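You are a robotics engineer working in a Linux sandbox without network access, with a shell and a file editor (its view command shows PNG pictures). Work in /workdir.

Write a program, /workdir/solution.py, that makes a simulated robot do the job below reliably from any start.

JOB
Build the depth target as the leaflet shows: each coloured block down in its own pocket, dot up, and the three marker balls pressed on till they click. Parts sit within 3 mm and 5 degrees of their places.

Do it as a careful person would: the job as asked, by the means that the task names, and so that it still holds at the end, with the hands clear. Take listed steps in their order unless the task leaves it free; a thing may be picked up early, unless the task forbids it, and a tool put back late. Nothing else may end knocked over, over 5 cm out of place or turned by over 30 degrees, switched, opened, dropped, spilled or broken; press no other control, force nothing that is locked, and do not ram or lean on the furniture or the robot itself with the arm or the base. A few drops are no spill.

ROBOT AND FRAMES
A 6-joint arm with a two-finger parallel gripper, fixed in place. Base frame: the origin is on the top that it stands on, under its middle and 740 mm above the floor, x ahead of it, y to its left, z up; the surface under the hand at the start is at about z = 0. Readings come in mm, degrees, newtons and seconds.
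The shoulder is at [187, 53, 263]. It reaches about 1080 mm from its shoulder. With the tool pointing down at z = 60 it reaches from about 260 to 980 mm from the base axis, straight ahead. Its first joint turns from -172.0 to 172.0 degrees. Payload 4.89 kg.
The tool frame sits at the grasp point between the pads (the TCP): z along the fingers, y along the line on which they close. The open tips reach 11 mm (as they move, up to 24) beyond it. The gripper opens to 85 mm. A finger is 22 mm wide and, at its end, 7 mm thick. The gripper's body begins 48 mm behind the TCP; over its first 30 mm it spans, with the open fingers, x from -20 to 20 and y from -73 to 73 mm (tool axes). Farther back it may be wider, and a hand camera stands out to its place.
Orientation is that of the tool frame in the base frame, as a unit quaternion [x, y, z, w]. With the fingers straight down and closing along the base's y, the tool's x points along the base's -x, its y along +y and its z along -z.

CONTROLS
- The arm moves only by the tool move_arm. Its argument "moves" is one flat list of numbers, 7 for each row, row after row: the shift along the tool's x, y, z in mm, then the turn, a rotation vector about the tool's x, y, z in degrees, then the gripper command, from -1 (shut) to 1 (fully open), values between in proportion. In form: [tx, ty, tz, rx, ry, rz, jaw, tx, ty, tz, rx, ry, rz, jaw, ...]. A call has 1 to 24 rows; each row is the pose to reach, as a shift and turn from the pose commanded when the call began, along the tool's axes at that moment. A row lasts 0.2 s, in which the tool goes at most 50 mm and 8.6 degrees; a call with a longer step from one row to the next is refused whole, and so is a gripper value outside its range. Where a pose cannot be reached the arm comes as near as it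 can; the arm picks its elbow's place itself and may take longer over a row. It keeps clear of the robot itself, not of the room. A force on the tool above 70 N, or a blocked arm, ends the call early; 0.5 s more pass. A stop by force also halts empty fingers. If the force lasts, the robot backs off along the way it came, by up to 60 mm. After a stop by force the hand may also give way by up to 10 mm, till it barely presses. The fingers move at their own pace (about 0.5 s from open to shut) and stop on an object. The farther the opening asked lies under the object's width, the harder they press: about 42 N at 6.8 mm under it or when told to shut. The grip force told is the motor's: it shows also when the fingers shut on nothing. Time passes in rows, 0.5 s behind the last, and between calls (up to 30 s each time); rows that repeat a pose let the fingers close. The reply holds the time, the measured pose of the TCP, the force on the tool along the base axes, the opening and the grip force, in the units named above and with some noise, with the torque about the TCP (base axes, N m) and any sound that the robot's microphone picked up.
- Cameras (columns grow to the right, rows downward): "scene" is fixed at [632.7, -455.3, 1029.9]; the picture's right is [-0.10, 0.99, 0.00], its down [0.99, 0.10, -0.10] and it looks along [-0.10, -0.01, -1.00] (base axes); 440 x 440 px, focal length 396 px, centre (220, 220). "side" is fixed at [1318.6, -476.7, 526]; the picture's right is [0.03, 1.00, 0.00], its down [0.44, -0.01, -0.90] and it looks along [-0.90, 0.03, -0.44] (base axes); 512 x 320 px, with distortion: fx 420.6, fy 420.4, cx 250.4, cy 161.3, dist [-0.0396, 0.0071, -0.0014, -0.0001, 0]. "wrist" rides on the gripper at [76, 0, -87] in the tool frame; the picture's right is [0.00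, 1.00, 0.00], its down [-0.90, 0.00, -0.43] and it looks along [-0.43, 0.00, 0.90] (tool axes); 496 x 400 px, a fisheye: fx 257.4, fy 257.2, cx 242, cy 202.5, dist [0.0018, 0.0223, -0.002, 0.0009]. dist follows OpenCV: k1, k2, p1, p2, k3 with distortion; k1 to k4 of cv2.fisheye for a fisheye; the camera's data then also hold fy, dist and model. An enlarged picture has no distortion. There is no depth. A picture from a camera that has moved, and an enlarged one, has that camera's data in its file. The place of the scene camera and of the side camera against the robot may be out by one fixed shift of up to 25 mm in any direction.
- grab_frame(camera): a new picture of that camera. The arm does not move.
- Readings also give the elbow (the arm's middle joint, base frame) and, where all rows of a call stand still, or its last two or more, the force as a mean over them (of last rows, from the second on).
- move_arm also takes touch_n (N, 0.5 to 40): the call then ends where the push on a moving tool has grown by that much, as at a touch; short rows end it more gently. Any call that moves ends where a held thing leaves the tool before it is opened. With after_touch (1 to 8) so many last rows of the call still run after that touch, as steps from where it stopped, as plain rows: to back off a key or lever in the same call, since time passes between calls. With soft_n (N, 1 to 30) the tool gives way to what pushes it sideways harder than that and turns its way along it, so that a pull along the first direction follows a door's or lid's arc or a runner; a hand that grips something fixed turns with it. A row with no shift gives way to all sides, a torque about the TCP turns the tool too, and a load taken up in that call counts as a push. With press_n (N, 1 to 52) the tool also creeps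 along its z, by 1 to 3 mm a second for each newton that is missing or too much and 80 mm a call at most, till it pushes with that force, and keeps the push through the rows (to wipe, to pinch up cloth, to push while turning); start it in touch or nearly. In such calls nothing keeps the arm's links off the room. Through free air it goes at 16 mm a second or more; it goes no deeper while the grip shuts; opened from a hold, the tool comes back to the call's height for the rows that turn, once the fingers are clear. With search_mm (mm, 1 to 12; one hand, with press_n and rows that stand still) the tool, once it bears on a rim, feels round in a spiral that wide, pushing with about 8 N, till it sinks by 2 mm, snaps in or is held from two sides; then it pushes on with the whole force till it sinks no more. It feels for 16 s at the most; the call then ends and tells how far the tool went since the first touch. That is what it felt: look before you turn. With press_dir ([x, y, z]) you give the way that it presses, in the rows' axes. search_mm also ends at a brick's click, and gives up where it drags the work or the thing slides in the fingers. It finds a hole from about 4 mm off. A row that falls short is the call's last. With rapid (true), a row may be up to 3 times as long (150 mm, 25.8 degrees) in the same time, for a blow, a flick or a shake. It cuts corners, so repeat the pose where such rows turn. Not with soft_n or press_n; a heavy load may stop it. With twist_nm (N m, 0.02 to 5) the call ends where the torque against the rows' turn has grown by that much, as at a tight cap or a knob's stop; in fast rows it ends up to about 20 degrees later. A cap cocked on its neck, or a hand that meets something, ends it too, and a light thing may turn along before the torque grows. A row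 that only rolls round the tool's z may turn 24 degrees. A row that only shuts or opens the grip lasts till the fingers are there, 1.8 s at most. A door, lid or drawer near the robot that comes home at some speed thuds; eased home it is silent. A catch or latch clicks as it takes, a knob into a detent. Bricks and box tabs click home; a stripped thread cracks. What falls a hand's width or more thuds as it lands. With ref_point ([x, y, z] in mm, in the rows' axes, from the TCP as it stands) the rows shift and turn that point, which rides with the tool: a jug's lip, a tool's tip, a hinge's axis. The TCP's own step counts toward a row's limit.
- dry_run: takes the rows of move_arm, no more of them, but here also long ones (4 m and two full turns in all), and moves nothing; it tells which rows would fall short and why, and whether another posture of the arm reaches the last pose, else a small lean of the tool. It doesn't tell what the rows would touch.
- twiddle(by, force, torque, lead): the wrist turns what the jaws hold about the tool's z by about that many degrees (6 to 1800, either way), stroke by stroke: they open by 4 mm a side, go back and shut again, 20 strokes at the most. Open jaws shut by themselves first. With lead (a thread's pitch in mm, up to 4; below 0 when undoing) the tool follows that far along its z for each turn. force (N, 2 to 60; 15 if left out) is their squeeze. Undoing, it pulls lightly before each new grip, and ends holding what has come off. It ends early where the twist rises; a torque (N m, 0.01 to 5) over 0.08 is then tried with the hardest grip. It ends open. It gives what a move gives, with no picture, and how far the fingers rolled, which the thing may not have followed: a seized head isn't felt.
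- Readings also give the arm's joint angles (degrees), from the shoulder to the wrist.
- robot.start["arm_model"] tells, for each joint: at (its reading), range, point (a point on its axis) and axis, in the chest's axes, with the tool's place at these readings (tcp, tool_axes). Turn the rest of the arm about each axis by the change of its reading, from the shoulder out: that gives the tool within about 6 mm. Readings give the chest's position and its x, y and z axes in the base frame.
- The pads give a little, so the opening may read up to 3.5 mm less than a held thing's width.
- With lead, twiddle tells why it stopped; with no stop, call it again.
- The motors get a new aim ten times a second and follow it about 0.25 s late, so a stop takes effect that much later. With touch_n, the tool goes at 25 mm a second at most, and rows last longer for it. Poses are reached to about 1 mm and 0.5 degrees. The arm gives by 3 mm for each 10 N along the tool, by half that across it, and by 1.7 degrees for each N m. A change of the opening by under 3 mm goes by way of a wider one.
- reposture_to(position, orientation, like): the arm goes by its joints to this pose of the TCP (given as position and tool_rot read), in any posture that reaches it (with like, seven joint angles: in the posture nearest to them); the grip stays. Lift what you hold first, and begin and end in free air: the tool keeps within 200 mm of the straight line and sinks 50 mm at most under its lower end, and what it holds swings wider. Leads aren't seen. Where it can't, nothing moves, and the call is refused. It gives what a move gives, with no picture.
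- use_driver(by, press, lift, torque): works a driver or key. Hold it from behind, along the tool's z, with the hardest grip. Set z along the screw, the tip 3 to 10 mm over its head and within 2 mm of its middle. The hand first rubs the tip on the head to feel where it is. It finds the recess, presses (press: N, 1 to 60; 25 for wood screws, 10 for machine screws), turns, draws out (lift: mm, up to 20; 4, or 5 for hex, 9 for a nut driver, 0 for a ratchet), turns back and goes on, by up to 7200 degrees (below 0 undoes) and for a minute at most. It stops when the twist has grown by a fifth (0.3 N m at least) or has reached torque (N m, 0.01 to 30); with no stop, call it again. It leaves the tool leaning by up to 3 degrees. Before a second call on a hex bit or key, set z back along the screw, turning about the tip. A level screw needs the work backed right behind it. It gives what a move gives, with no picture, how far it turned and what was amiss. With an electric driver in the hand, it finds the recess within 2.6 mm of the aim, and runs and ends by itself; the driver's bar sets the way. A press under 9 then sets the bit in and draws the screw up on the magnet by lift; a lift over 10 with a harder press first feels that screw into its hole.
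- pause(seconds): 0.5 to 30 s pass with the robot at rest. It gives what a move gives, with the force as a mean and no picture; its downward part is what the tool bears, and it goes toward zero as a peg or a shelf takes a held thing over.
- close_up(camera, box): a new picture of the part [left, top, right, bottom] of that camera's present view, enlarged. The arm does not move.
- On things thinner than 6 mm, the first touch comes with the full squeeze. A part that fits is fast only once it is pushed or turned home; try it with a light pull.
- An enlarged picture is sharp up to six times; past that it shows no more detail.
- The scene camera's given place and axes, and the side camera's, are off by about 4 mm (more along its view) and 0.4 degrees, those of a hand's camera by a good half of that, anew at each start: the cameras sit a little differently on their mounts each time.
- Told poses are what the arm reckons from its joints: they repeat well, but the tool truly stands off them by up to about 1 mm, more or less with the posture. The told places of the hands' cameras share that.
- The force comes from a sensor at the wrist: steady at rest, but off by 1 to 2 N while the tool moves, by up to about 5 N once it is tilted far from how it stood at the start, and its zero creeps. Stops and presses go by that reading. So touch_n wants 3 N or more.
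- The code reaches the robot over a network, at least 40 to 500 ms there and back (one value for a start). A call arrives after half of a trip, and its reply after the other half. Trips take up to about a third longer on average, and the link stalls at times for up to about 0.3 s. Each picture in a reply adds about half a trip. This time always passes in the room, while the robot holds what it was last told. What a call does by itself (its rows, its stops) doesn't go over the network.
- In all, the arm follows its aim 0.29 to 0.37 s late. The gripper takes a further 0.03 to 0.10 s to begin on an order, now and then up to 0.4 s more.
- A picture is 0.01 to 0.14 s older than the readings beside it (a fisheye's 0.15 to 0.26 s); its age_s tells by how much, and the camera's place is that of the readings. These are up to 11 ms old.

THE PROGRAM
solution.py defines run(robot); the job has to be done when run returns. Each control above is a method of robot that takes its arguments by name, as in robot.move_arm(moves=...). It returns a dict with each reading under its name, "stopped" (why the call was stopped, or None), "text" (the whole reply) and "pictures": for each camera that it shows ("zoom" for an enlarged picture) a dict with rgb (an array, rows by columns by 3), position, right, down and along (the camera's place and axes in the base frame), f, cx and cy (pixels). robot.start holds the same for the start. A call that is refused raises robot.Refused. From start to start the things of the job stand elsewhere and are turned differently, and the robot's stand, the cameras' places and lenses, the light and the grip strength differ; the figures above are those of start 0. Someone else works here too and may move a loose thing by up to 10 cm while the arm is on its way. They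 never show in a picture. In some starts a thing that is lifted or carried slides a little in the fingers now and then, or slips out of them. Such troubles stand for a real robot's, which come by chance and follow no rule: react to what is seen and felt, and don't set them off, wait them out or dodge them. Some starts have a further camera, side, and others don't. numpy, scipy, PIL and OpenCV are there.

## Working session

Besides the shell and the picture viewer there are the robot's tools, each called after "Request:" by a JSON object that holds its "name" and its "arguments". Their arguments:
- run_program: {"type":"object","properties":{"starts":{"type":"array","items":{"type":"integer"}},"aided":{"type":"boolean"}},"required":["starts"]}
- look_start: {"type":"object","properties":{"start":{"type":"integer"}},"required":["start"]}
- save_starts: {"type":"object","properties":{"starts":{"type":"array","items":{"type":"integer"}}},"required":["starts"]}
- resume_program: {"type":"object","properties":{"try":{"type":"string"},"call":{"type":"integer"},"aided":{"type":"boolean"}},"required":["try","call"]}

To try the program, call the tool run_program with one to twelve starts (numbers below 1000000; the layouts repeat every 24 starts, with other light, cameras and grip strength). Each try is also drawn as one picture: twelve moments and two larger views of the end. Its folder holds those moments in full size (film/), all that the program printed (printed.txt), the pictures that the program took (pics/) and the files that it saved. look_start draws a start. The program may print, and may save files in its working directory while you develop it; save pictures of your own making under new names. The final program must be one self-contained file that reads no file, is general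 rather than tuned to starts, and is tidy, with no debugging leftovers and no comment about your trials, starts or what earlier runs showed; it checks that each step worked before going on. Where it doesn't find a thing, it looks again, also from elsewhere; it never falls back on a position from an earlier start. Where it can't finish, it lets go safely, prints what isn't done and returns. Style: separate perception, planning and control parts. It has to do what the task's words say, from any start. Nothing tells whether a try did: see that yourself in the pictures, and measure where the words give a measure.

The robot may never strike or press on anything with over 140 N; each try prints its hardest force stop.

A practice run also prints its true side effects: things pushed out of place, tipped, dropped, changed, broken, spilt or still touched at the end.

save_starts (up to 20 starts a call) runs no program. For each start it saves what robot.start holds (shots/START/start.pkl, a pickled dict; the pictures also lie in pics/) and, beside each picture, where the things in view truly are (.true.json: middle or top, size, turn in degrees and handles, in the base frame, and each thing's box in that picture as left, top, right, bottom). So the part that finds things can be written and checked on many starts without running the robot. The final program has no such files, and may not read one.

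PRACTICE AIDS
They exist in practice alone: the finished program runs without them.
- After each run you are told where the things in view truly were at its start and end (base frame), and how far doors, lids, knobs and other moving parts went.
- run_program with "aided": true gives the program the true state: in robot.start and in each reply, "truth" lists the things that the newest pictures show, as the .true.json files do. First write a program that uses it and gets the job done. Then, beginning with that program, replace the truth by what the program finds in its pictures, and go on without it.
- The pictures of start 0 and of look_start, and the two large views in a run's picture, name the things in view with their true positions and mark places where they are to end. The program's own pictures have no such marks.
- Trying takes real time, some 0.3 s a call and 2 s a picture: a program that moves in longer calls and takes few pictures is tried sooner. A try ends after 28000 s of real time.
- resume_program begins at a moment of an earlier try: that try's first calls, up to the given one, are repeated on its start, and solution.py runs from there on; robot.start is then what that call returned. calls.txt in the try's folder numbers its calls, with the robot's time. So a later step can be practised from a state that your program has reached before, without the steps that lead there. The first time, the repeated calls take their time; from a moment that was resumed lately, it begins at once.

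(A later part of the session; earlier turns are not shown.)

```bash
cd /workdir && cat src/00_head.py src/20_kit.py src/44_blocks.py
```

```text
"""Builds the depth target: eight keyed blocks into their pockets, then three marker balls onto their posts.

The file has these parts: geometry, the kit, the robot, perception, planning, control, and the job that uses them.
Lengths are in mm and angles in degrees; a pose is a 4 x 4 matrix in the base frame unless said otherwise.
"""
import collections
import contextlib
import functools
import heapq
import itertools
import re
from dataclasses import dataclass, field, replace

import cv2
import numpy as np
from numpy.lib.stride_tricks import sliding_window_view
from scipy import ndimage, sparse
from scipy.spatial.transform import Rotation


# ======================================================================================================================
# The kit, as the leaflet shows it
# ======================================================================================================================

BLOCK_HALF, BLOCK_CUT, BLOCK_CHAMFER = 16.0, 11.0, 1.5
DOT_RADIUS, DOT_CORE, DOT_RANGE = 6.5, 2.1, 300.0
BALL_RADIUS, SOCKET_RADIUS, SOCKET_TOP, BALL_FOOT, BALL_LYING = 9.5, 7.5, 7.5, 18.5, 84.0
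POCKET_HALF, POCKET_CUT, POCKET_DEPTH = 16.45, 11.35, 10.0
PLATE_HALF, PLATE_THICKNESS, PLATE_LEVEL = np.array([125.0, 97.0]), 18.0, 28.0
LABEL_LOW, LABEL_HIGH = np.array([-102.65, -87.15]), np.array([-17.35, -72.95])
POST_RADIUS, PIN_LENGTH = 6.0, 9.0
BOARD_HALF, BOARD_THICKNESS = np.array([310.0, 160.0]), 10.0
LEAFLET_HALF_WIDTH, LEAFLET_TOP, LEAFLET_DEPTH = 210.0, np.array([0.0, 141.0, 265.0]), 193.0

# The plate's frame lies in the middle of its top, with the label at its lower left.
# In the leaflet's order: colour, height, the pocket's middle, and the turn that takes the cut corner there from +x+y.
BLOCK_STEPS = (("red", 54, (-30, 30), -90), ("white", 66, (-90, 30), 0),
               ("yellow", 48, (90, 30), 180), ("blue", 60, (30, 30), 90),
               ("purple", 24, (-30, -30), 0), ("green", 36, (-90, -30), 90),
               ("teal", 30, (90, -30), -90), ("orange", 42, (30, -30), 180))
POST_SHOULDERS = np.array([(-110, 83, 43), (110, 83, 28), (60, -83, 13)], float)


def keyed_square(half, cut):
    return np.array([(half, -half), (half, half - cut), (half - cut, half), (-half, half), (-half, -half)], float)


def rectangle(low, high):
    return np.array([low, (high[0], low[1]), high, (low[0], high[1])], float)


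def raised(points, z):
    return np.column_stack([points, np.full(len(points), float(z))])


def along_sides(corners, spacing, inset):
    """Points along the sides of a closed polygon, with the sides' directions."""
    pieces = [along_line(a, b, spacing, inset) for a, b in zip(corners, np.roll(corners, -1, axis=0))]
    return tuple(np.concatenate(column) for column in zip(*pieces))


def along_line(a, b, spacing, inset):
    length, direction = np.linalg.norm(b - a), unit(b - a)
    steps = np.linspace(inset, length - inset, max(2, int(length / spacing)))
    return a + steps[:, None] * direction, np.tile(direction, (len(steps), 1))


def around(middle, u, v, radius, count):
    """Points on a circle, with its directions there."""
    t = np.arange(count)[:, None] * 2 * np.pi / count
    return middle + radius * (np.cos(t) * u + np.sin(t) * v), np.cos(t) * v - np.sin(t) * u


def inside(polygon, points, margin):
    sides = unit(np.roll(polygon, -1, axis=0) - polygon)
    offset = points[:, None, :2] - polygon[:, :2]
    return (sides[:, 0] * offset[..., 1] - sides[:, 1] * offset[..., 0] > margin).all(axis=1)


def on_level(eye, points, z):
    """Where the rays from the eye through the points meet the level z."""
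    return eye + (points - eye) * ((z - eye[2]) / (points[..., 2:] - eye[2]))


def joined(pieces):
    return tuple(np.concatenate(column) for column in zip(*pieces))


# Each shape gives the outline that an eye sees of it, in the shape's frame, as points, directions and signs.
# A sign of 1 says that the edge is brighter on its left, -1 on its right, 0 that this is not known.


class Block:
    """A square prism with one corner cut and a chamfered foot. Its frame lies in its middle, the dot towards +z."""

    def __init__(self, colour, height):
        self.colour, self.foot = colour, height / 2
        self.boxes = Boxes(pose(), (BLOCK_HALF, BLOCK_HALF, self.foot))
        section = keyed_square(BLOCK_HALF, BLOCK_CUT)
        top, shoulder = raised(section, self.foot), raised(section, BLOCK_CHAMFER - self.foot)
        sole = raised(section * (1 - BLOCK_CHAMFER / BLOCK_HALF), -self.foot)
        self.corners = np.vstack([top, shoulder, sole])
        sides = unit(np.roll(top, -1, axis=0) - top)
        self.normals = np.vstack([np.cross(sides, Z), unit(np.cross(sides, shoulder - sole)), Z, -Z])
        self.offsets = (self.normals @ self.corners.T).max(axis=1)
        self.edges = []
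        for k, following in zip(range(5), (1, 2, 3, 4, 0)):
            self.edges += [(top[k], top[following], (k, 10)), (top[following], shoulder[following], (k, following)),
                           (shoulder[k], shoulder[following], (k, k + 5)), (sole[k], sole[following], (k + 5, 11))]
        self.points, self.ways, self.faces = self.sampled(2.5)

    def sampled(self, spacing):
        """Points along the edges, with their directions and the two faces that meet there."""
        lines = [(*along_line(a, b, spacing, spacing / 2), faces) for a, b, faces in self.edges]
        return joined([(points, ways, np.tile(faces, (len(points), 1))) for points, ways, faces in lines])

    def facing(self, eye):
        """For each face, the sine of the angle under which the eye sees it."""
        return (eye @ self.normals.T - self.offsets) / np.linalg.norm(eye, axis=-1, keepdims=True)

    def shown(self, eye, faces):
        """Which edges the eye sees: those of the contour, and those between two faces that are both in full view."""
        facing = self.facing(eye)[..., faces]
        front, back = facing.max(axis=-1), facing.min(axis=-1)
        return (front > 0) & ((back <= 0) | ((back > 0.1) & (faces[:, 1] != 11)))

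    def outline(self, eye):
        seen = self.shown(eye, self.faces)
        pieces = [(self.points[seen], self.ways[seen], np.zeros(seen.sum()))]
        if self.facing(eye)[10] > 0.35 and np.linalg.norm(eye) < DOT_RANGE:
            pieces += [(*around(self.foot * Z, X, Y, radius, count), np.full(count, sign))
                       for radius, count, sign in ((DOT_RADIUS, 16, 0), (DOT_CORE, 8, 1))]
        return joined(pieces)


class Ball:
    """A sphere on a black socket. Its frame lies in the sphere's middle, with the socket towards -z."""

    colour, foot = "grey", BALL_FOOT
    boxes = Boxes.between((-BALL_RADIUS, -BALL_RADIUS, -BALL_FOOT), (BALL_RADIUS, BALL_RADIUS, BALL_RADIUS))
    corners = np.vstack([BALL_RADIUS * axis_directions(200), around(-BALL_FOOT * Z, X, Y, SOCKET_RADIUS, 24)[0]])

    def outline(self, eye):
        view = unit(eye)
        across = unit(np.cross(Z, view + 1e-6 * X))
        near = np.cross(across, Z)
        dip = BALL_RADIUS ** 2 / np.linalg.norm(eye)
        rim, rim_ways = around(dip * view, across, np.cross(view, across), np.sqrt(BALL_RADIUS ** 2 - dip ** 2), 40)
        at_socket = on_level(eye, rim, -SOCKET_TOP) if view[2] < 0 else rim
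        keep = (rim[:, 2] > -SOCKET_TOP) & ((view[2] >= 0) | (np.hypot(*at_socket.T[:2]) > SOCKET_RADIUS))
        base, base_ways = around(-BALL_FOOT * Z, near, across, SOCKET_RADIUS, 28)
        contour = (base @ near) * view[2] >= 0
        points, ways = joined([(base[contour], base_ways[contour] * np.sign(view[2])),
                               along_line(*(SOCKET_RADIUS * across - np.outer((BALL_FOOT, SOCKET_TOP), Z)), 1.5, 1.0),
                               along_line(*(-SOCKET_RADIUS * across - np.outer((SOCKET_TOP, BALL_FOOT), Z)), 1.5, 1.0)])
        clear = (np.linalg.norm(np.cross(unit(points - eye), eye), axis=1) > BALL_RADIUS + 0.8) | (view[2] < 0)
        radius = np.sqrt(BALL_RADIUS ** 2 - SOCKET_TOP ** 2) if view[2] > 0 else SOCKET_RADIUS
        neck, neck_ways = around(-SOCKET_TOP * Z, near, across, radius, 24)
        front = (neck @ view > dip) if view[2] > 0 else (neck @ near > 4)
        return joined([(rim[keep], rim_ways[keep], np.zeros(keep.sum())),
                       (neck[front], neck_ways[front], np.ones(front.sum())),
                       (points[clear], ways[clear], -np.ones(clear.sum()))])


class Plate:
    """The black plate with its white pocket floors, its label and its posts."""

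    pockets = [carry(level_pose(*middle, 0, yaw), raised(keyed_square(POCKET_HALF, POCKET_CUT), 0))
               for _, _, middle, yaw in BLOCK_STEPS]
    slab = Boxes.between((*-PLATE_HALF, -PLATE_THICKNESS), (*PLATE_HALF, 0))
    posts = [Boxes.between((x - POST_RADIUS, y - POST_RADIUS, 0), (x + POST_RADIUS, y + POST_RADIUS, z + PIN_LENGTH))
             for x, y, z in POST_SHOULDERS]

    def outline(self, eye):
        label, label_ways = along_sides(raised(rectangle(LABEL_LOW, LABEL_HIGH), 0), 3.0, 1.5)
        pieces = [(label, label_ways, np.ones(len(label)))]
        for pocket in self.pockets:
            rim, ways = along_sides(pocket, 3.0, 2.0)
            over_floor = inside(pocket, on_level(eye, rim, -POCKET_DEPTH), 0.4)
            pieces.append((rim[over_floor], ways[over_floor], np.ones(over_floor.sum())))
        border, ways = along_sides(raised(rectangle(-PLATE_HALF, PLATE_HALF), 0), 4.0, 3.0)
        far = np.cross(ways, eye - border)[:, 2] > 0
        border[~far, 2] = -PLATE_THICKNESS
        keep = far | (np.arange(len(far)) % 3 == 0)
        points, ways, signs = joined(pieces + [(border[keep], ways[keep], -np.ones(keep.sum()))])
        clear = ~sum(self.posts, Boxes()).grown(1.5).hide(eye, points)
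        return points[clear], ways[clear], signs[clear]


PLATE, BALL = Plate(), Ball()


def lowest(shape, frame):
    """Height of the lowest point of a block or a ball."""
    return frame[..., 2, 3] + (frame[..., 2, :3] @ shape.corners.T).min(axis=-1)


@dataclass(eq=False)
class Part:
    """A block or a ball, where it was last seen, and the tool poses at which grasping it there has failed."""
    name: str
    shape: object
    seat: np.ndarray
    post: Boxes = None
    frame: np.ndarray = None
    laid: bool = False
    fitted: bool = False
    missed: list = field(default_factory=list)

    @property
    def is_ball(self):
        return self.shape is BALL


def kit_parts():
    """The parts in the order of the leaflet, each with its seat in the plate's frame."""
    blocks = [Part(f"{colour} block", Block(colour, height), level_pose(*middle, height / 2 - POCKET_DEPTH, yaw))
              for colour, height, middle, yaw in BLOCK_STEPS]
    return blocks + [Part(f"ball for the {name} post", BALL, pose(position=shoulder + BALL_FOOT * Z), post)
                     for name, shoulder, post in zip(("tall", "middle", "short"), POST_SHOULDERS, PLATE.posts)]


@dataclass
class World:
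    """What is known of the table. The board's frame lies on its top, the leaflet's in the middle of its foot."""
    plate: np.ndarray = None
    board: np.ndarray = None
    leaflet: np.ndarray = None
    table: np.ndarray = None
    grey: np.ndarray = None
    parts: list = field(default_factory=kit_parts)

    def move_plate(self, frame):
        self.plate = frame
        for part in self.parts:
            if part.fitted:
                part.frame = frame @ part.seat

    def is_seated(self, part):
        """Whether the part was last seen in its seat; a ball may be turned about its post."""
        distance, turned = difference(part.frame, self.plate @ part.seat)
        return distance < 4.5 and (part.is_ball or turned < 5)

    def ground(self):
        boxes = Boxes.between((-2000, -2000, -200), (2000, 2000, 0))
        if self.board is not None:
            boxes += Boxes.between((*-BOARD_HALF - 1, -BOARD_THICKNESS), (*BOARD_HALF + 1, 0)).at(self.board)
        if self.plate is not None:
            boxes += PLATE.slab.at(self.plate)
        return boxes

    def things(self, without=None, without_post=None):
        """The posts and the parts."""
        posts = sum((post for post in PLATE.posts if post is not without_post), Boxes())
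        boxes = Boxes() if self.plate is None else posts.at(self.plate)
        for part in self.parts:
            if part is not without and part.frame is not None:
                boxes += part.shape.boxes.at(part.frame)
        return boxes

    def panel(self):
        if self.leaflet is None:
            return Boxes()
        return Boxes.bar(4 * Y, LEAFLET_TOP + 4 * Y, X, LEAFLET_HALF_WIDTH + 3, 6).at(self.leaflet)

    def room(self):
        """The robot's stand, the leaflet and the wall behind it."""
        if self.leaflet is None:
            return STAND
        base = Boxes.between((-LEAFLET_HALF_WIDTH, 0, 0), (LEAFLET_HALF_WIDTH, LEAFLET_DEPTH, 6))
        wall = Boxes.between((-2000, LEAFLET_DEPTH, 0), (2000, LEAFLET_DEPTH + 500, 2000))
        return STAND + self.panel() + (base + wall).at(self.leaflet)

    def obstacles(self, without=None):
        return self.ground() + self.things(without) + self.room()

    def level_at(self, point):
        """Height of the table, the board or the plate under a point."""
        for frame, half in ((self.plate, PLATE_HALF), (self.board, BOARD_HALF)):
            if np.all(abs(carry(inverse(frame), point)[:2]) < half):
                return frame[2, 3]
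        return 0.0

    def floor_near(self, point, radius):
        """The lowest level within the radius of a point; an empty pocket's floor counts."""
        pockets = [(self.plate @ part.seat)[:2, 3] for part in self.parts if not (part.fitted or part.is_ball)]
        near_pocket = any(np.linalg.norm(pocket - point[:2]) < radius + POCKET_HALF for pocket in pockets)
        levels = [self.level_at(spot) for spot in around(point, X, Y, radius, 8)[0]]
        return min(levels + [self.plate[2, 3] - near_pocket * POCKET_DEPTH])



# ======================================================================================================================
# Perception: the pose of a block or a ball
# ======================================================================================================================

PATCH_HALF, WAY_BINS = 70, 8
EDGE_HALO = ((1, 1.0), (3, 0.85), (5, 0.5), (7, 0.2))
SHIFTS = np.arange(-20, 21, 2)
OFFSETS = grid(np.arange(-16, 17, 2), np.arange(-16, 17, 2), np.arange(-16, 17, 2))
END_FOR_END = pose(turn(unit(X + Y) * 180))

# Turned end for end a block looks much the same, so only orientations with the dot's end up or level are tried.
BLOCK_ROTATIONS = np.concatenate(
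    [swing(Z, axis) @ spins(np.arange(0, 360, 12)) for axis in axis_directions(260) if axis[2] > 0]
    + [spins(np.arange(0, 360, 6))]
    + [spin @ turn(Y * 90) @ spins(np.arange(0, 360, 45)) for spin in spins(np.arange(0, 180, 4))])
BALL_ROTATIONS = np.array([np.eye(3), *(swing(Z, axis) for axis in axis_directions(150)),
                           *(spins(range(0, 360, 10)) @ turn(Y * BALL_LYING))])


def way_bins(ways):
    return np.rint(heading(ways) * WAY_BINS / 180).astype(int) % WAY_BINS


def edge_maps(image):
    """For each direction of an edge, how near each pixel is to a clear edge of that direction."""
    down, right = np.gradient(image, axis=(0, 1))
    ways = spins(np.arange(WAY_BINS) * 180 / WAY_BINS)[:, :2, 0].astype(np.float32)
    across = np.array([np.linalg.norm(down * cos - right * sin, axis=2) for cos, sin in ways])
    strongest = across.max(axis=0) + 1e-6
    contrast = strongest / (image.sum(axis=2) / 1.7 + 60)
    ridge = np.maximum(contrast - cv2.blur(contrast, (3, 3)), 0)
    clarity = ridge ** 2 / (ridge ** 2 + 0.005 ** 2)
    layers = [cv2.GaussianBlur(clarity * (layer / strongest) ** 10, (0, 0), 0.6) for layer in across]
    return np.array([np.max([share * cv2.dilate(layer, np.ones((size, size))) for size, share in EDGE_HALO], axis=0)
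                     for layer in layers])


class Patch:
    """What a view shows around a point, redrawn square to the line of sight at one pixel a mm."""

    def __init__(self, view, middle):
        self.sight, self.distance = unit(middle - view.eye), np.linalg.norm(middle - view.eye)
        right = unit(np.cross(view.frame[:3, 1], self.sight))
        self.axes = np.array([right, np.cross(self.sight, right), self.sight])
        steps = np.arange(-PATCH_HALF, PATCH_HALF, 0.5) - 0.25
        pixels = view.project(middle + grid(steps, steps)[:, ::-1] @ self.axes[:2]).reshape(len(steps), -1, 2)
        self.image = cv2.resize(view.colours(pixels), None, fx=0.5, fy=0.5, interpolation=cv2.INTER_AREA)

    def project(self, offsets):
        local = offsets @ self.axes.T
        return local[..., :2] * (self.distance / (self.distance + local[..., 2:]))

    def outlines(self, shape, rotations):
        """The shape's outlines at all orientations: which orientation each point belongs to, points and directions."""
        eyes = -self.distance * self.sight @ rotations
        if shape is BALL:
            pieces = [shape.outline(eye)[:2] for eye in eyes]
            which, points, ways = joined([(np.full(len(piece[0]), k), *piece) for k, piece in enumerate(pieces)])
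        else:
            points, ways, faces = shape.sampled(6.0)
            which, index = np.nonzero(shape.shown(eyes, faces))
            points, ways = points[index], ways[index]
        return which, *(np.einsum("nij,nj->ni", rotations[which], v) for v in (points, ways))

    def scores(self, shape, rotations):
        """How well the outline lies on edges, for each orientation (columns) at each of the OFFSETS (rows)."""
        which, points, ways = self.outlines(shape, rotations)
        ways = ways @ self.axes[:2].T
        weights = np.linalg.norm(ways, axis=1)
        weights /= np.bincount(which, weights)[which] ** 0.75
        windows = sliding_window_view(edge_maps(self.image), (np.ptp(SHIFTS) + 1,) * 2, axis=(1, 2))
        corner = np.rint(self.project(points)).astype(int) + PATCH_HALF + SHIFTS[0]
        cells = np.ravel_multi_index((way_bins(ways), corner[:, 1], corner[:, 0]), windows.shape[:3], mode="clip")
        cells, columns = np.unique(cells, return_inverse=True)
        under = windows[..., ::2, ::2][np.unravel_index(cells, windows.shape[:3])].reshape(len(cells), -1)
        by_shift = sparse.csr_matrix((weights.astype(np.float32), (which, columns))) @ under
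        right, down = (np.maximum(1 - abs(v[:, None] - SHIFTS) / 2, 0) for v in self.project(OFFSETS).T)
        blend = (down[:, :, None] * right[:, None, :]).reshape(len(OFFSETS), -1)
        return sparse.csr_matrix(blend.astype(np.float32)) @ by_shift.T


def likely_poses(shape, middle, floor, views, count):
    """Distinct poses near the point at which the shape's outline lies on edges and nothing of it is under the floor."""
    rotations = BALL_ROTATIONS if shape is BALL else BLOCK_ROTATIONS
    scores = sum(Patch(view, middle).scores(shape, rotations) for view in views)
    scores[lowest(shape, pose(rotations, middle)) + OFFSETS[:, 2:] < floor - 3] = 0
    places, scores = scores.argmax(axis=0), scores.max(axis=0)
    for _ in range(count):
        best = scores.argmax()
        yield pose(rotations[best], middle + OFFSETS[places[best]])
        alike = np.einsum("rij,ij->r", rotations, rotations[best]) > 1 + 2 * np.cos(np.radians(17))
        scores[alike & (np.linalg.norm(OFFSETS[places] - OFFSETS[places[best]], axis=1) < 5)] = -1


def dot_vote(block, frame, views, blockers):
    """Above 0 where the views show that the dot is at the frame's +z, below 0 at its -z; 0 where no end is in view."""
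    spots = np.vstack([around(0 * Z, X, Y, radius, 8)[0] for radius in (0.5, (DOT_RADIUS + DOT_CORE) / 2)])
    vote = 0.0
    for view, end in itertools.product(views, (1, -1)):
        points = carry(frame, spots + end * block.foot * Z)
        facing = unit(view.eye - points[0]) @ frame[:3, 2] * end
        if facing > 0.25 and view.sees(points, blockers).all():
            core, ring = view.colours(view.project(points).reshape(2, -1, 2)).min(axis=2).mean(axis=1) + 5
            vote += facing * (end if core > 1.4 * ring else -end)
    return vote


def search_pose(shape, middle, floor, views, blockers):
    """The pose of a block or a ball that lies in any way near the given point, on or above the floor."""
    fits = [fit_shape(shape, frame, views, blockers, (2.5, 2, 1.5, 1, 1) if shape is BALL else (4, 3, 2, 1.5, 1))
            for frame in likely_poses(shape, middle, floor, views, 10)]
    best = max(fits, key=lambda fit: fit.support + 0.05 * min(0, lowest(shape, fit.frame) - floor + 2.5))
    if shape is BALL:
        axes = turn(Z * heading(best.frame[:3, 2])) @ turn(Y * lean(best.frame))
        return Fit(pose(axes, best.frame[:3, 3]), best.support)
    vote = dot_vote(shape, best.frame, views, blockers)
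    ends = [end for end, sense in ((best.frame, 1), (best.frame @ END_FOR_END, -1)) if sense * vote >= 0]
    return best_fit(fit_shape(shape, end @ pose(spin), views, blockers, (2, 1.5, 1, 1))
                    for end in ends for spin in spins((0, 90, 180, 270)))


def fit_held(shape, tool, held, views, blockers):
    """The pose of a part between the fingers, where it may have slid along them and turned about their closing line."""
    spread = (0.1, 1, 3, 3, 6, 3) if shape is BALL else (1, 1, 3, 0.7, 6, 0.7)
    changes = grid(np.arange(-6, 13 if shape is BALL else 35, 2), np.arange(-24, 25, 4))
    frames = tool @ pose(turn(np.outer(changes[:, 1], Y)) @ held[:3, :3], held[:3, 3] + np.outer(changes[:, 0], Z))
    doubts = abs(changes) @ (0.003, 0.012 if shape is BALL else 0.002)
    scores = np.array([support(shape, frame, views, blockers) for frame in frames]) - doubts
    fits = {k: fit_shape(shape, frames[k], views, blockers, (1.5, 1, 0.7, 0.5), spread, tool, 0.25)
            for k in np.argsort(-scores)[:5]}
    return fits[max(fits, key=lambda k: fits[k].support - doubts[k])]


def refit_plate(plate, views, blockers):
    """The plate near where it was."""
    return fit_shape(PLATE, plate, views, blockers, (5, 4, 3, 2, 1.5, 1), (10, 10, 0.5, 0.15, 0.15, 5), tolerance=1.0)
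```

```bash
cd /workdir && cat src/46_survey.py src/40_views.py
```

```text
# ======================================================================================================================
# Perception: finding things on the table
# ======================================================================================================================

# Hue and strength of each colour, measured against the grey of the board.
COLOURS = {"red": (3, 1.0), "orange": (32, 1.1), "yellow": (51, 1.2), "green": (130, 0.5), "teal": (179, 0.85),
           "blue": (-142, 0.68), "purple": (-76, 0.5), "white": (35, 0.1), "grey": (35, 0.05), "table": (117, 0.14)}
TABLE_DARKNESS = 0.3


def chroma(colours):
    red, green, blue = np.moveaxis(np.log(colours + 10), -1, 0)
    return np.stack([red - (green + blue) / 2, 0.866 * (green - blue)], axis=-1)


def colour_parts(colours, name, grey):
    """The part of each colour along the named one, as a share of that, and the part across it."""
    hue, strength = COLOURS[name]
    along, across = np.moveaxis((chroma(colours) - chroma(grey)) @ turn(Z * hue)[:2, :2], -1, 0)
    return along / strength, across


def likeness(colours, name, grey):
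    """From 0 to 1, how much each colour looks like the named one."""
    along, across = colour_parts(colours, name, grey)
    if COLOURS[name][1] < 0.2:
        return np.exp(-(across / 0.09) ** 2 - (np.maximum(abs(along * COLOURS[name][1]) - 0.3, 0) / 0.1) ** 2)
    lit = np.clip(colours.max(axis=-1) / (0.6 * grey.mean()), 0.5, 1)
    return lit * np.clip((along - 0.45) / 0.3, 0, 1) * np.exp(-(across / (0.07 + 0.1 * abs(along))) ** 2)


def greenness(colours, grey):
    return np.clip(colour_parts(colours, "table", grey)[0], 0, 1)


def colours_at(views, points, blockers=Boxes()):
    """The colours of the points in all views that see them."""
    pixels = [view.project(points[view.sees(points, blockers)]) for view in views]
    return np.concatenate([np.zeros((0, 3))] + [view.colours(p[None])[0] for view, p in zip(views, pixels) if len(p)])


def board_grey(plate, views):
    """The board's colour: that of the plate's less green surroundings."""
    rings = [along_sides(rectangle(-PLATE_HALF - out, PLATE_HALF + out), 10, 0)[0] for out in (30, 45, 60)]
    colours = colours_at(views, carry(plate, raised(np.vstack(rings), -PLATE_THICKNESS)))
    green = colour_parts(colours, "table", np.ones(3))[0]
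    return np.median(colours[green <= np.quantile(green, 0.5)], axis=0)


class Chart:
    """A grid of points in a level plane, on which the pictures of several views are merged."""

    def __init__(self, frame, half, step):
        self.frame, self.step = frame, step
        xs, ys = (np.arange(-size, size, step) for size in half)
        self.points = carry(frame, raised(grid(ys, xs)[:, ::-1], 0)).reshape(len(ys), len(xs), 3)

    def merged(self, views, measure, blockers=Boxes()):
        """The mean, over the views that see a point, of what the measure makes of their pictures; 0 elsewhere."""
        total, count = np.zeros((2, *self.points.shape[:2]), np.float32)
        stride = max(1, int(6 / self.step))
        coarse = self.points[stride // 2::stride, stride // 2::stride]
        for view in views:
            seen = view.sees(coarse.reshape(-1, 3), blockers).reshape(coarse.shape[:2]).astype(np.uint8)
            seen = cv2.resize(seen, total.shape[::-1], interpolation=cv2.INTER_NEAREST)
            left, top, width, height = cv2.boundingRect(seen)
            if min(width, height) > 10:
                window = np.s_[top:top + height, left:left + width]
                total[window] += seen[window] * measure(view.colours(view.project(self.points[window])))
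                count += seen
        return total / np.maximum(count, 1)

    def peaks(self, values, apart):
        """Rows and columns of the values' peaks, the highest first."""
        size = 2 * int(apart / self.step) + 1
        rows, columns = np.nonzero((values == cv2.dilate(values, np.ones((size, size)))) & (values > 0.02))
        order = np.argsort(-values[rows, columns])
        return list(zip(rows[order], columns[order]))

    def placements(self, values, high, low, yaws):
        """Scores and poses, the best first, of a pattern whose marks lie on high and on low values."""
        marks = np.vstack([high, low]) / self.step
        weights = np.concatenate([np.full(len(high), 1 / len(high)), np.full(len(low), -1 / len(low))])
        radius, scores = int(np.linalg.norm(marks, axis=1).max()) + 2, []
        for spin in spins(yaws):
            kernel = np.zeros((2 * radius + 1,) * 2, np.float32)
            np.add.at(kernel, tuple(np.rint(marks @ spin[:2, :2].T + radius).astype(int).T[::-1]), weights)
            scores.append(cv2.filter2D(values, -1, kernel, borderType=cv2.BORDER_CONSTANT))
        best, which = np.max(scores, axis=0), np.argmax(scores, axis=0)
        return [(best[at], pose(self.frame[:3, :3] @ turn(Z * yaws[which[at]]), self.points[at]))
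                for at in self.peaks(best, 30)]


def find_plate(views, near, blockers=Boxes()):
    """The plate, found by its pattern of bright pockets and label on black."""
    def contrast(image):
        brightness = np.log(image.mean(axis=2) + 10)
        return cv2.GaussianBlur(np.clip(brightness - cv2.blur(brightness, (25, 25)), -0.5, 0.5), (0, 0), 0.8)

    chart = Chart(level_pose(*near[:2], PLATE_LEVEL, 0), (750, 750), 4.0)
    floors = (np.array([step[2] for step in BLOCK_STEPS])[:, None] + grid([-7, 7], [-7, 7])).reshape(-1, 2)
    label = grid(np.linspace(LABEL_LOW[0] + 5, LABEL_HIGH[0] - 5, 14), [(LABEL_LOW[1] + LABEL_HIGH[1]) / 2])
    surround, border = (along_sides(rectangle(-PLATE_HALF - out, PLATE_HALF + out), 30, 10)[0] for out in (14, -5))
    body = np.vstack([grid([-60, 0, 60], range(-60, 61, 15)), grid([-90, -30, 30, 90], [-60, 0, 60]), -label, border])
    options = chart.placements(chart.merged(views, contrast, blockers), np.vstack([floors, label, surround]), body,
                               np.arange(0, 360, 4.0))
    fits = [fit_shape(PLATE, frame @ pose(spin), views, blockers, (8, 6, 4, 3, 2), (20, 20, 20, 0.2, 0.2, 20),
                      tolerance=1.5) for _, frame in options[:3] for spin in spins((0, 180))]
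    return best_fit(fits + [Fit(chart.frame, 0.0)])


def find_board(plate, views, grey):
    """The board under the plate, found as a grey rectangle on the green table; its +y side is left open."""
    chart = Chart(level_pose(*plate[:2, 3], BOARD_THICKNESS, 0), (600, 600), 3.0)
    values = chart.merged(views, lambda image: greenness(image, grey) - 0.5)
    outer, inner = (np.vstack([along_sides(rectangle(-BOARD_HALF - out, BOARD_HALF + out), 6, 0)[0] for out in outs])
                    for outs in ((2, 5, 9), (-2, -5, -9)))
    yaws, found = np.arange(0, 180, 3.0), None
    for _ in range(2):
        options = [frame for _, frame in chart.placements(values, outer, inner, yaws)
                   if np.all(abs(carry(inverse(frame), plate[:3, 3])[:2]) < BOARD_HALF)]
        if options:
            found, yaws = options[0], heading(options[0][:3, 0]) + np.arange(-2, 2.1, 0.5)
    return found


def find_leaflet(board, views, grey):
    """The leaflet, found as a bright band that begins on the table beside one of the board's long sides."""
    def paper(image):
        return (1 - greenness(image, grey)) * (image.mean(axis=2) > 0.55 * grey.mean()) - 0.5

    options, along = [], np.linspace(-LEAFLET_HALF_WIDTH, LEAFLET_HALF_WIDTH, 100)
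    for yaw in (0, 180):
        middle = board @ level_pose(0, 0, -BOARD_THICKNESS, yaw) @ pose(position=(BOARD_HALF[1] + 100) * Y)
        chart = Chart(middle, (450, 110), 2.0)
        found = chart.placements(chart.merged(views, paper), grid(along, (2, 4, 7, 14)), grid(along, (-2, -5, -10)),
                                 np.arange(-12, 12.1, 0.75))
        options += [option for option in found if np.all(abs(carry(inverse(middle), option[1][:3, 3])) < (220, 80, 1))]
    score, frame = max(options, key=lambda option: option[0], default=(0, None))
    return frame if score > 0.3 else None


def find_table(board, views, grey):
    """The corners of the table's top, as far as it is seen: the hull of the board and the green around it."""
    def green(image):
        along, across = colour_parts(image, "table", grey)
        return (along > 0.5) & (abs(across) < 0.2) & (image.mean(axis=2) > 0.35 * grey.mean())

    chart = Chart(shifted(board, -BOARD_THICKNESS * Z), BOARD_HALF + (500, 350), 4.0)
    cloth = ndimage.binary_opening(chart.merged(views, green) > 0.6, np.ones((4, 4)))
    points = np.vstack([chart.points[cloth], carry(board, raised(rectangle(-BOARD_HALF, BOARD_HALF), 0))])
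    return cv2.approxPolyDP(cv2.convexHull(points[:, :2].astype(np.float32)), 3, True)[:, 0].astype(float)


def evidence(image, shape, grey, step):
    """How much each pixel of a chart looks like the middle of this block or ball."""
    if shape is BALL:
        points, ways = around(0 * Z, X, Y, BALL_RADIUS * 1.05 / step, 48)
        maps = edge_maps(image)
        return np.mean([np.roll(maps[way], -np.rint(point[1::-1]).astype(int), axis=(0, 1))
                        for point, way in zip(points, way_bins(ways))], axis=0) ** 2
    alike = likeness(image, shape.colour, grey).astype(np.float32)
    if shape.colour == "white":
        green = greenness(image, grey)
        brightness = np.log((image[..., 0] + 10) / (grey[0] + 10)) + TABLE_DARKNESS * green
        ground = (brightness > -0.6) & (np.linalg.norm(chroma(image) - chroma(grey), axis=2) < 0.3)
        total, weight = (cv2.GaussianBlur(np.float32(v), (0, 0), 40 / step) for v in (ground * brightness, ground))
        alike *= np.clip((brightness - total / (weight + 0.01) - 0.1) / 0.25, 0, 1) * (1 - green)
    return cv2.GaussianBlur(alike, (0, 0), 9 / step)


def search_charts(shape, world, near):
    """The charts on which to seek a part, each with how far under it the part's middle then lies."""
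    frame, half = (world.board, BOARD_HALF + (330, 190)) if near is None else (pose(position=near), (150, 150))
    table = shifted(frame, (BOARD_THICKNESS - frame[2, 3]) * Z)
    # Of the white block only the top stands out, so it is sought where that lies when it stands and when it is down.
    levels = ((2 * shape.foot - 5, shape.foot), (24, BLOCK_HALF)) if shape.colour == "white" else ((12, 0),)
    piled = [height for height in (35, 60) if any(part.fitted for part in world.parts)]
    areas = [(table, half, False)] + [(shifted(world.plate, z * Z), PLATE_HALF + 10, True) for z in (0, *piled)]
    return [(Chart(shifted(frame, height * Z), half, 1.25 if shape is BALL else 2.0), depth, over_plate)
            for (frame, half, over_plate), (height, depth) in itertools.product(areas, levels)]


def candidates(shape, views, world, blockers, near=None):
    """Places on the table, or around a given point, where a block or a ball may lie; the most likely first."""
    found, room, things, panel = [], world.room(), world.things(), world.panel()
    for chart, depth, over_plate in search_charts(shape, world, near):
        values = chart.merged(views, lambda image: evidence(image, shape, world.grey, chart.step), blockers)
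        for at in chart.peaks(values, 12 if shape is BALL else 25):
            point = chart.points[at] - depth * Z
            on_plate = np.all(abs(carry(inverse(world.plate), point)[:2]) < PLATE_HALF)
            if (on_plate == over_plate and inside(world.table, point[None], -30)[0]
                    and room.distance(point * (1, 1, 0)) > 8 and things.distance(point) > 6):
                at_leaflet = any(panel.hide(view.eye, on_level(view.eye, chart.points[at][None], 0))[0]
                                 for view in views)
                off_table = not inside(world.table, point[None], 0)[0]
                doubts = on_plate * (2 if near is None else 1) + at_leaflet + off_table
                found.append((values[at] * 0.45 ** doubts, point))
    return [point for _, point in sorted(found, key=lambda item: -item[0])]


def colour_share(shape, frame, views, blockers, grey):
    """How much of a block or a ball at this pose has its colour."""
    colours = colours_at(views, carry(frame, 0.65 * shape.corners), blockers)
    return likeness(colours, shape.colour, grey).mean() if len(colours) else 0.0


def recognise(shape, middle, views, world, blockers):
    """The pose of a block or a ball near the point; its support is cut where its colour or its place can't be."""
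    views = [view for view in views if view.sees(middle + grid((-8, 8), (-8, 8), [0]), blockers).sum() > 1]
    if not views:
        return Fit(pose(position=middle), 0.0)
    fit = search_pose(shape, middle, world.floor_near(middle, shape.foot + 5), views, blockers)
    fit.support *= min(1.0, colour_share(shape, fit.frame, views, blockers, world.grey) / 0.4)
    floor = world.floor_near(fit.frame[:3, 3], shape.foot)
    if shape.boxes.at(fit.frame).gap(world.room()) < -8 or lowest(shape, fit.frame) < floor - 10:
        fit.support *= 0.5
    return fit


# ======================================================================================================================
# Perception: pictures and edge fitting
# ======================================================================================================================

EDGE_STEP, EDGE_CONTRAST = 0.7, 0.02


class Lens:
    """Maps points in a camera's frame to picture coordinates: a pinhole, or a fisheye where the data say so."""

    def __init__(self, picture):
        self.focal = np.array([picture["f"], picture.get("fy", picture["f"])], float)
        self.centre = np.array([picture["cx"], picture["cy"]], float)
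        self.fisheye = picture["dist"] if picture.get("model") == "fisheye" else None
        self.size = np.array(picture["rgb"].shape[1::-1])

    def project(self, points):
        if self.fisheye is None:
            return self.centre + self.focal * points[..., :2] / np.maximum(points[..., 2:], 1e-3)
        radius = np.maximum(np.linalg.norm(points[..., :2], axis=-1, keepdims=True), 1e-9)
        theta = np.minimum(np.arctan2(radius, points[..., 2:]), 1.5)
        bent = theta * np.polyval([*self.fisheye[::-1], 1], theta ** 2)
        return self.centre + self.focal * points[..., :2] * bent / radius


@dataclass
class Mount:
    """How a camera truly sits, in the frame of the place that is told for it."""
    error: np.ndarray = field(default_factory=pose)


class View:
    """A picture with its camera, and the hand as it stood in the way."""

    def __init__(self, picture, mount, hand=Boxes()):
        axes = Rotation.from_matrix(np.column_stack([picture[name] for name in ("right", "down", "along")]))
        self.told, self.mount, self.hand = pose(axes.as_matrix(), picture["position"]), mount, hand
        self.lens = Lens(picture)
        self.image = cv2.GaussianBlur(picture["rgb"].astype(np.float32), (0, 0), 0.7)

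    @property
    def frame(self):
        return self.told @ self.mount.error

    @property
    def eye(self):
        return self.frame[:3, 3]

    def project(self, points):
        return self.lens.project(carry(inverse(self.frame), points))

    def sees(self, points, blockers=Boxes()):
        pixels = self.project(points)
        seen = np.all((pixels > 3) & (pixels < self.lens.size - 3), axis=1)
        if self.lens.fisheye is not None:
            seen &= np.linalg.norm((pixels - self.lens.centre) / self.lens.focal, axis=1) < 1.08
        seen[seen] = ~(self.hand + blockers).hide(self.eye, points[seen])
        return seen

    def colours(self, pixels):
        """The picture's colours at a two-dimensional array of picture coordinates."""
        where = np.clip(pixels - 0.5, -9, 9999).astype(np.float32)
        return cv2.remap(self.image, where, None, cv2.INTER_LINEAR, borderMode=cv2.BORDER_REPLICATE)

    def outline(self, shape, frame, blockers):
        """The visible outline of a shape at a pose, in the base frame."""
        points, ways, signs = shape.outline(carry(inverse(frame), self.eye))
        points, ways = carry(frame, points), ways @ frame[:3, :3].T
        seen = self.sees(points, blockers) & (abs(np.sum(ways * unit(points - self.eye), axis=1)) < 0.97)
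        return points[seen], ways[seen], signs[seen]


@dataclass
class Edges:
    """Outline points, each with the direction across it, the offset of the picture's edge and how clear that is."""
    points: np.ndarray
    across: np.ndarray
    offset: np.ndarray
    clarity: np.ndarray
    scale: np.ndarray

    def equations(self, middle, reach):
        """Weighted rows and residuals for a shift and a turn (radians) about the middle."""
        miss = self.offset / (0.4 * reach + 0.3 / self.scale)
        weight = np.sqrt(self.clarity / (1 + miss ** 2) ** 2) / (0.1 * reach + 0.4 / self.scale)
        rows = np.hstack([self.across, np.cross(self.points - middle, self.across)])
        return rows * weight[:, None], self.offset * weight

    def agreement(self, tolerance):
        return self.clarity * np.exp(-0.5 * (self.offset / np.hypot(tolerance, 0.6 / self.scale)) ** 2)


def find_edges(view, shape, frame, blockers, reach):
    """Looks across the shape's outline, as far as the reach, for the nearest clear edge in the picture."""
    points, ways, signs = view.outline(shape, frame, blockers)
    across = unit(np.cross(ways, points - view.eye))
    if not len(points):
        return Edges(points, across, signs, signs, signs)
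    pixels = view.project(points)
    stride, along = view.project(points + across) - pixels, unit(view.project(points + ways) - pixels)
    scale = np.linalg.norm(stride, axis=1)
    count = int((reach * np.median(scale) + 1.5) / EDGE_STEP) + 2
    steps = np.arange(-count, count + 1) * EDGE_STEP
    line = pixels[:, None] + steps[:, None] * unit(stride)[:, None]
    profile = sum(view.colours(line + side * along[:, None]) for side in (-1.5, 0, 1.5)) / 3
    change = profile[:, 2:] - profile[:, :-2]
    strength = np.where(signs[:, None] == 0, np.linalg.norm(change, axis=2), signs[:, None] * change.sum(axis=2) / 1.7)
    before, here, after = strength[:, :-2], strength[:, 1:-1], strength[:, 2:]
    contrast = np.maximum(here, 0) / (profile[:, 2:-2].sum(axis=2) / 1.7 + 60)
    clarity = np.where((here >= before) & (here > after), contrast ** 2 / (contrast ** 2 + EDGE_CONTRAST ** 2), 0)
    offsets = steps[2:-2] + EDGE_STEP * np.clip((after - before) / np.maximum(4 * here - 2 * (before + after), 1e-6),
                                                -0.5, 0.5)
    merit = clarity * contrast ** 0.25 * np.exp(-(offsets / steps[-1]) ** 2)
    best = np.arange(len(points)), merit.argmax(axis=1)
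    return Edges(points, across, offsets[best] / scale, clarity[best], scale)


def nudged(frame, step):
    """The pose after a shift and a turn (radians) about its own origin, both along the base axes."""
    return pose(turn(np.degrees(step[3:])) @ frame[:3, :3], frame[:3, 3] + step[:3])


def departure(frame, expected, spread, axes=None):
    """Rows and residuals that tie a pose to the expected one, with a spread in mm and degrees along the axes."""
    rows = np.kron(np.eye(2), (expected if axes is None else axes)[:3, :3].T)
    rows /= (np.asarray(spread, float) * np.repeat([1, np.pi / 180], 3))[:, None]
    back = np.radians(turn_vector(expected[:3, :3] @ frame[:3, :3].T))
    return rows, rows @ np.concatenate([expected[:3, 3] - frame[:3, 3], back])


@dataclass
class Fit:
    """A pose found in pictures. The support is the share of the outline that the pictures bear out."""
    frame: np.ndarray
    support: float


def best_fit(fits):
    return max(fits, key=lambda fit: fit.support)


def support(shape, frame, views, blockers, tolerance=0.6):
    agreements = [find_edges(view, shape, frame, blockers, 1.0).agreement(tolerance) for view in views]
    return sum(agreement.sum() for agreement in agreements) / max(sum(map(len, agreements)), 20)


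def fit_shape(shape, frame, views, blockers, reaches, spread=(10, 10, 10, 20, 20, 20), axes=None, tolerance=0.6):
    """Moves the shape from the given pose until its outline lies on the edges in all views."""
    expected = frame
    for reach in reaches:
        equations = [find_edges(view, shape, frame, blockers, reach).equations(frame[:3, 3], reach) for view in views]
        rows, residuals = joined(equations + [departure(frame, expected, spread, axes)])
        frame = nudged(frame, np.linalg.solve(rows.T @ rows, rows.T @ residuals))
    return Fit(frame, support(shape, frame, views, blockers, tolerance))


def calibrate(mount, plate, views, blockers):
    """Finds how the hand's camera sits and where the plate lies, from views of the plate from several sides."""
    level = level_pose(*plate[:2, 3], PLATE_LEVEL, heading(plate[:3, 0]))
    for reach in (6, 6, 4, 3, 2, 1.5, 1, 1, 1):
        equations = []
        for view in views:
            edges = find_edges(view, PLATE, plate, blockers, reach)
            rows, residuals = edges.equations(plate[:3, 3], reach)
            camera_rows = -edges.equations(view.eye, reach)[0] @ np.kron(np.eye(2), view.told[:3, :3])
            equations.append((np.hstack([rows, camera_rows]) / 4, residuals / 4))
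        rows, residuals = departure(plate, level, (50, 50, 0.1, 0.5, 0.5, 20))
        equations.append((np.hstack([rows, 0 * rows]), residuals))
        rows, residuals = departure(mount.error, pose(), (2, 2, 4, 0.3, 0.3, 0.3))
        equations.append((np.hstack([0 * rows, rows]), residuals))
        rows, residuals = joined(equations)
        step = np.linalg.solve(rows.T @ rows, rows.T @ residuals)
        plate, mount.error = nudged(plate, step[:6]), nudged(mount.error, step[6:])
    return Fit(plate, support(PLATE, plate, views, blockers))
```

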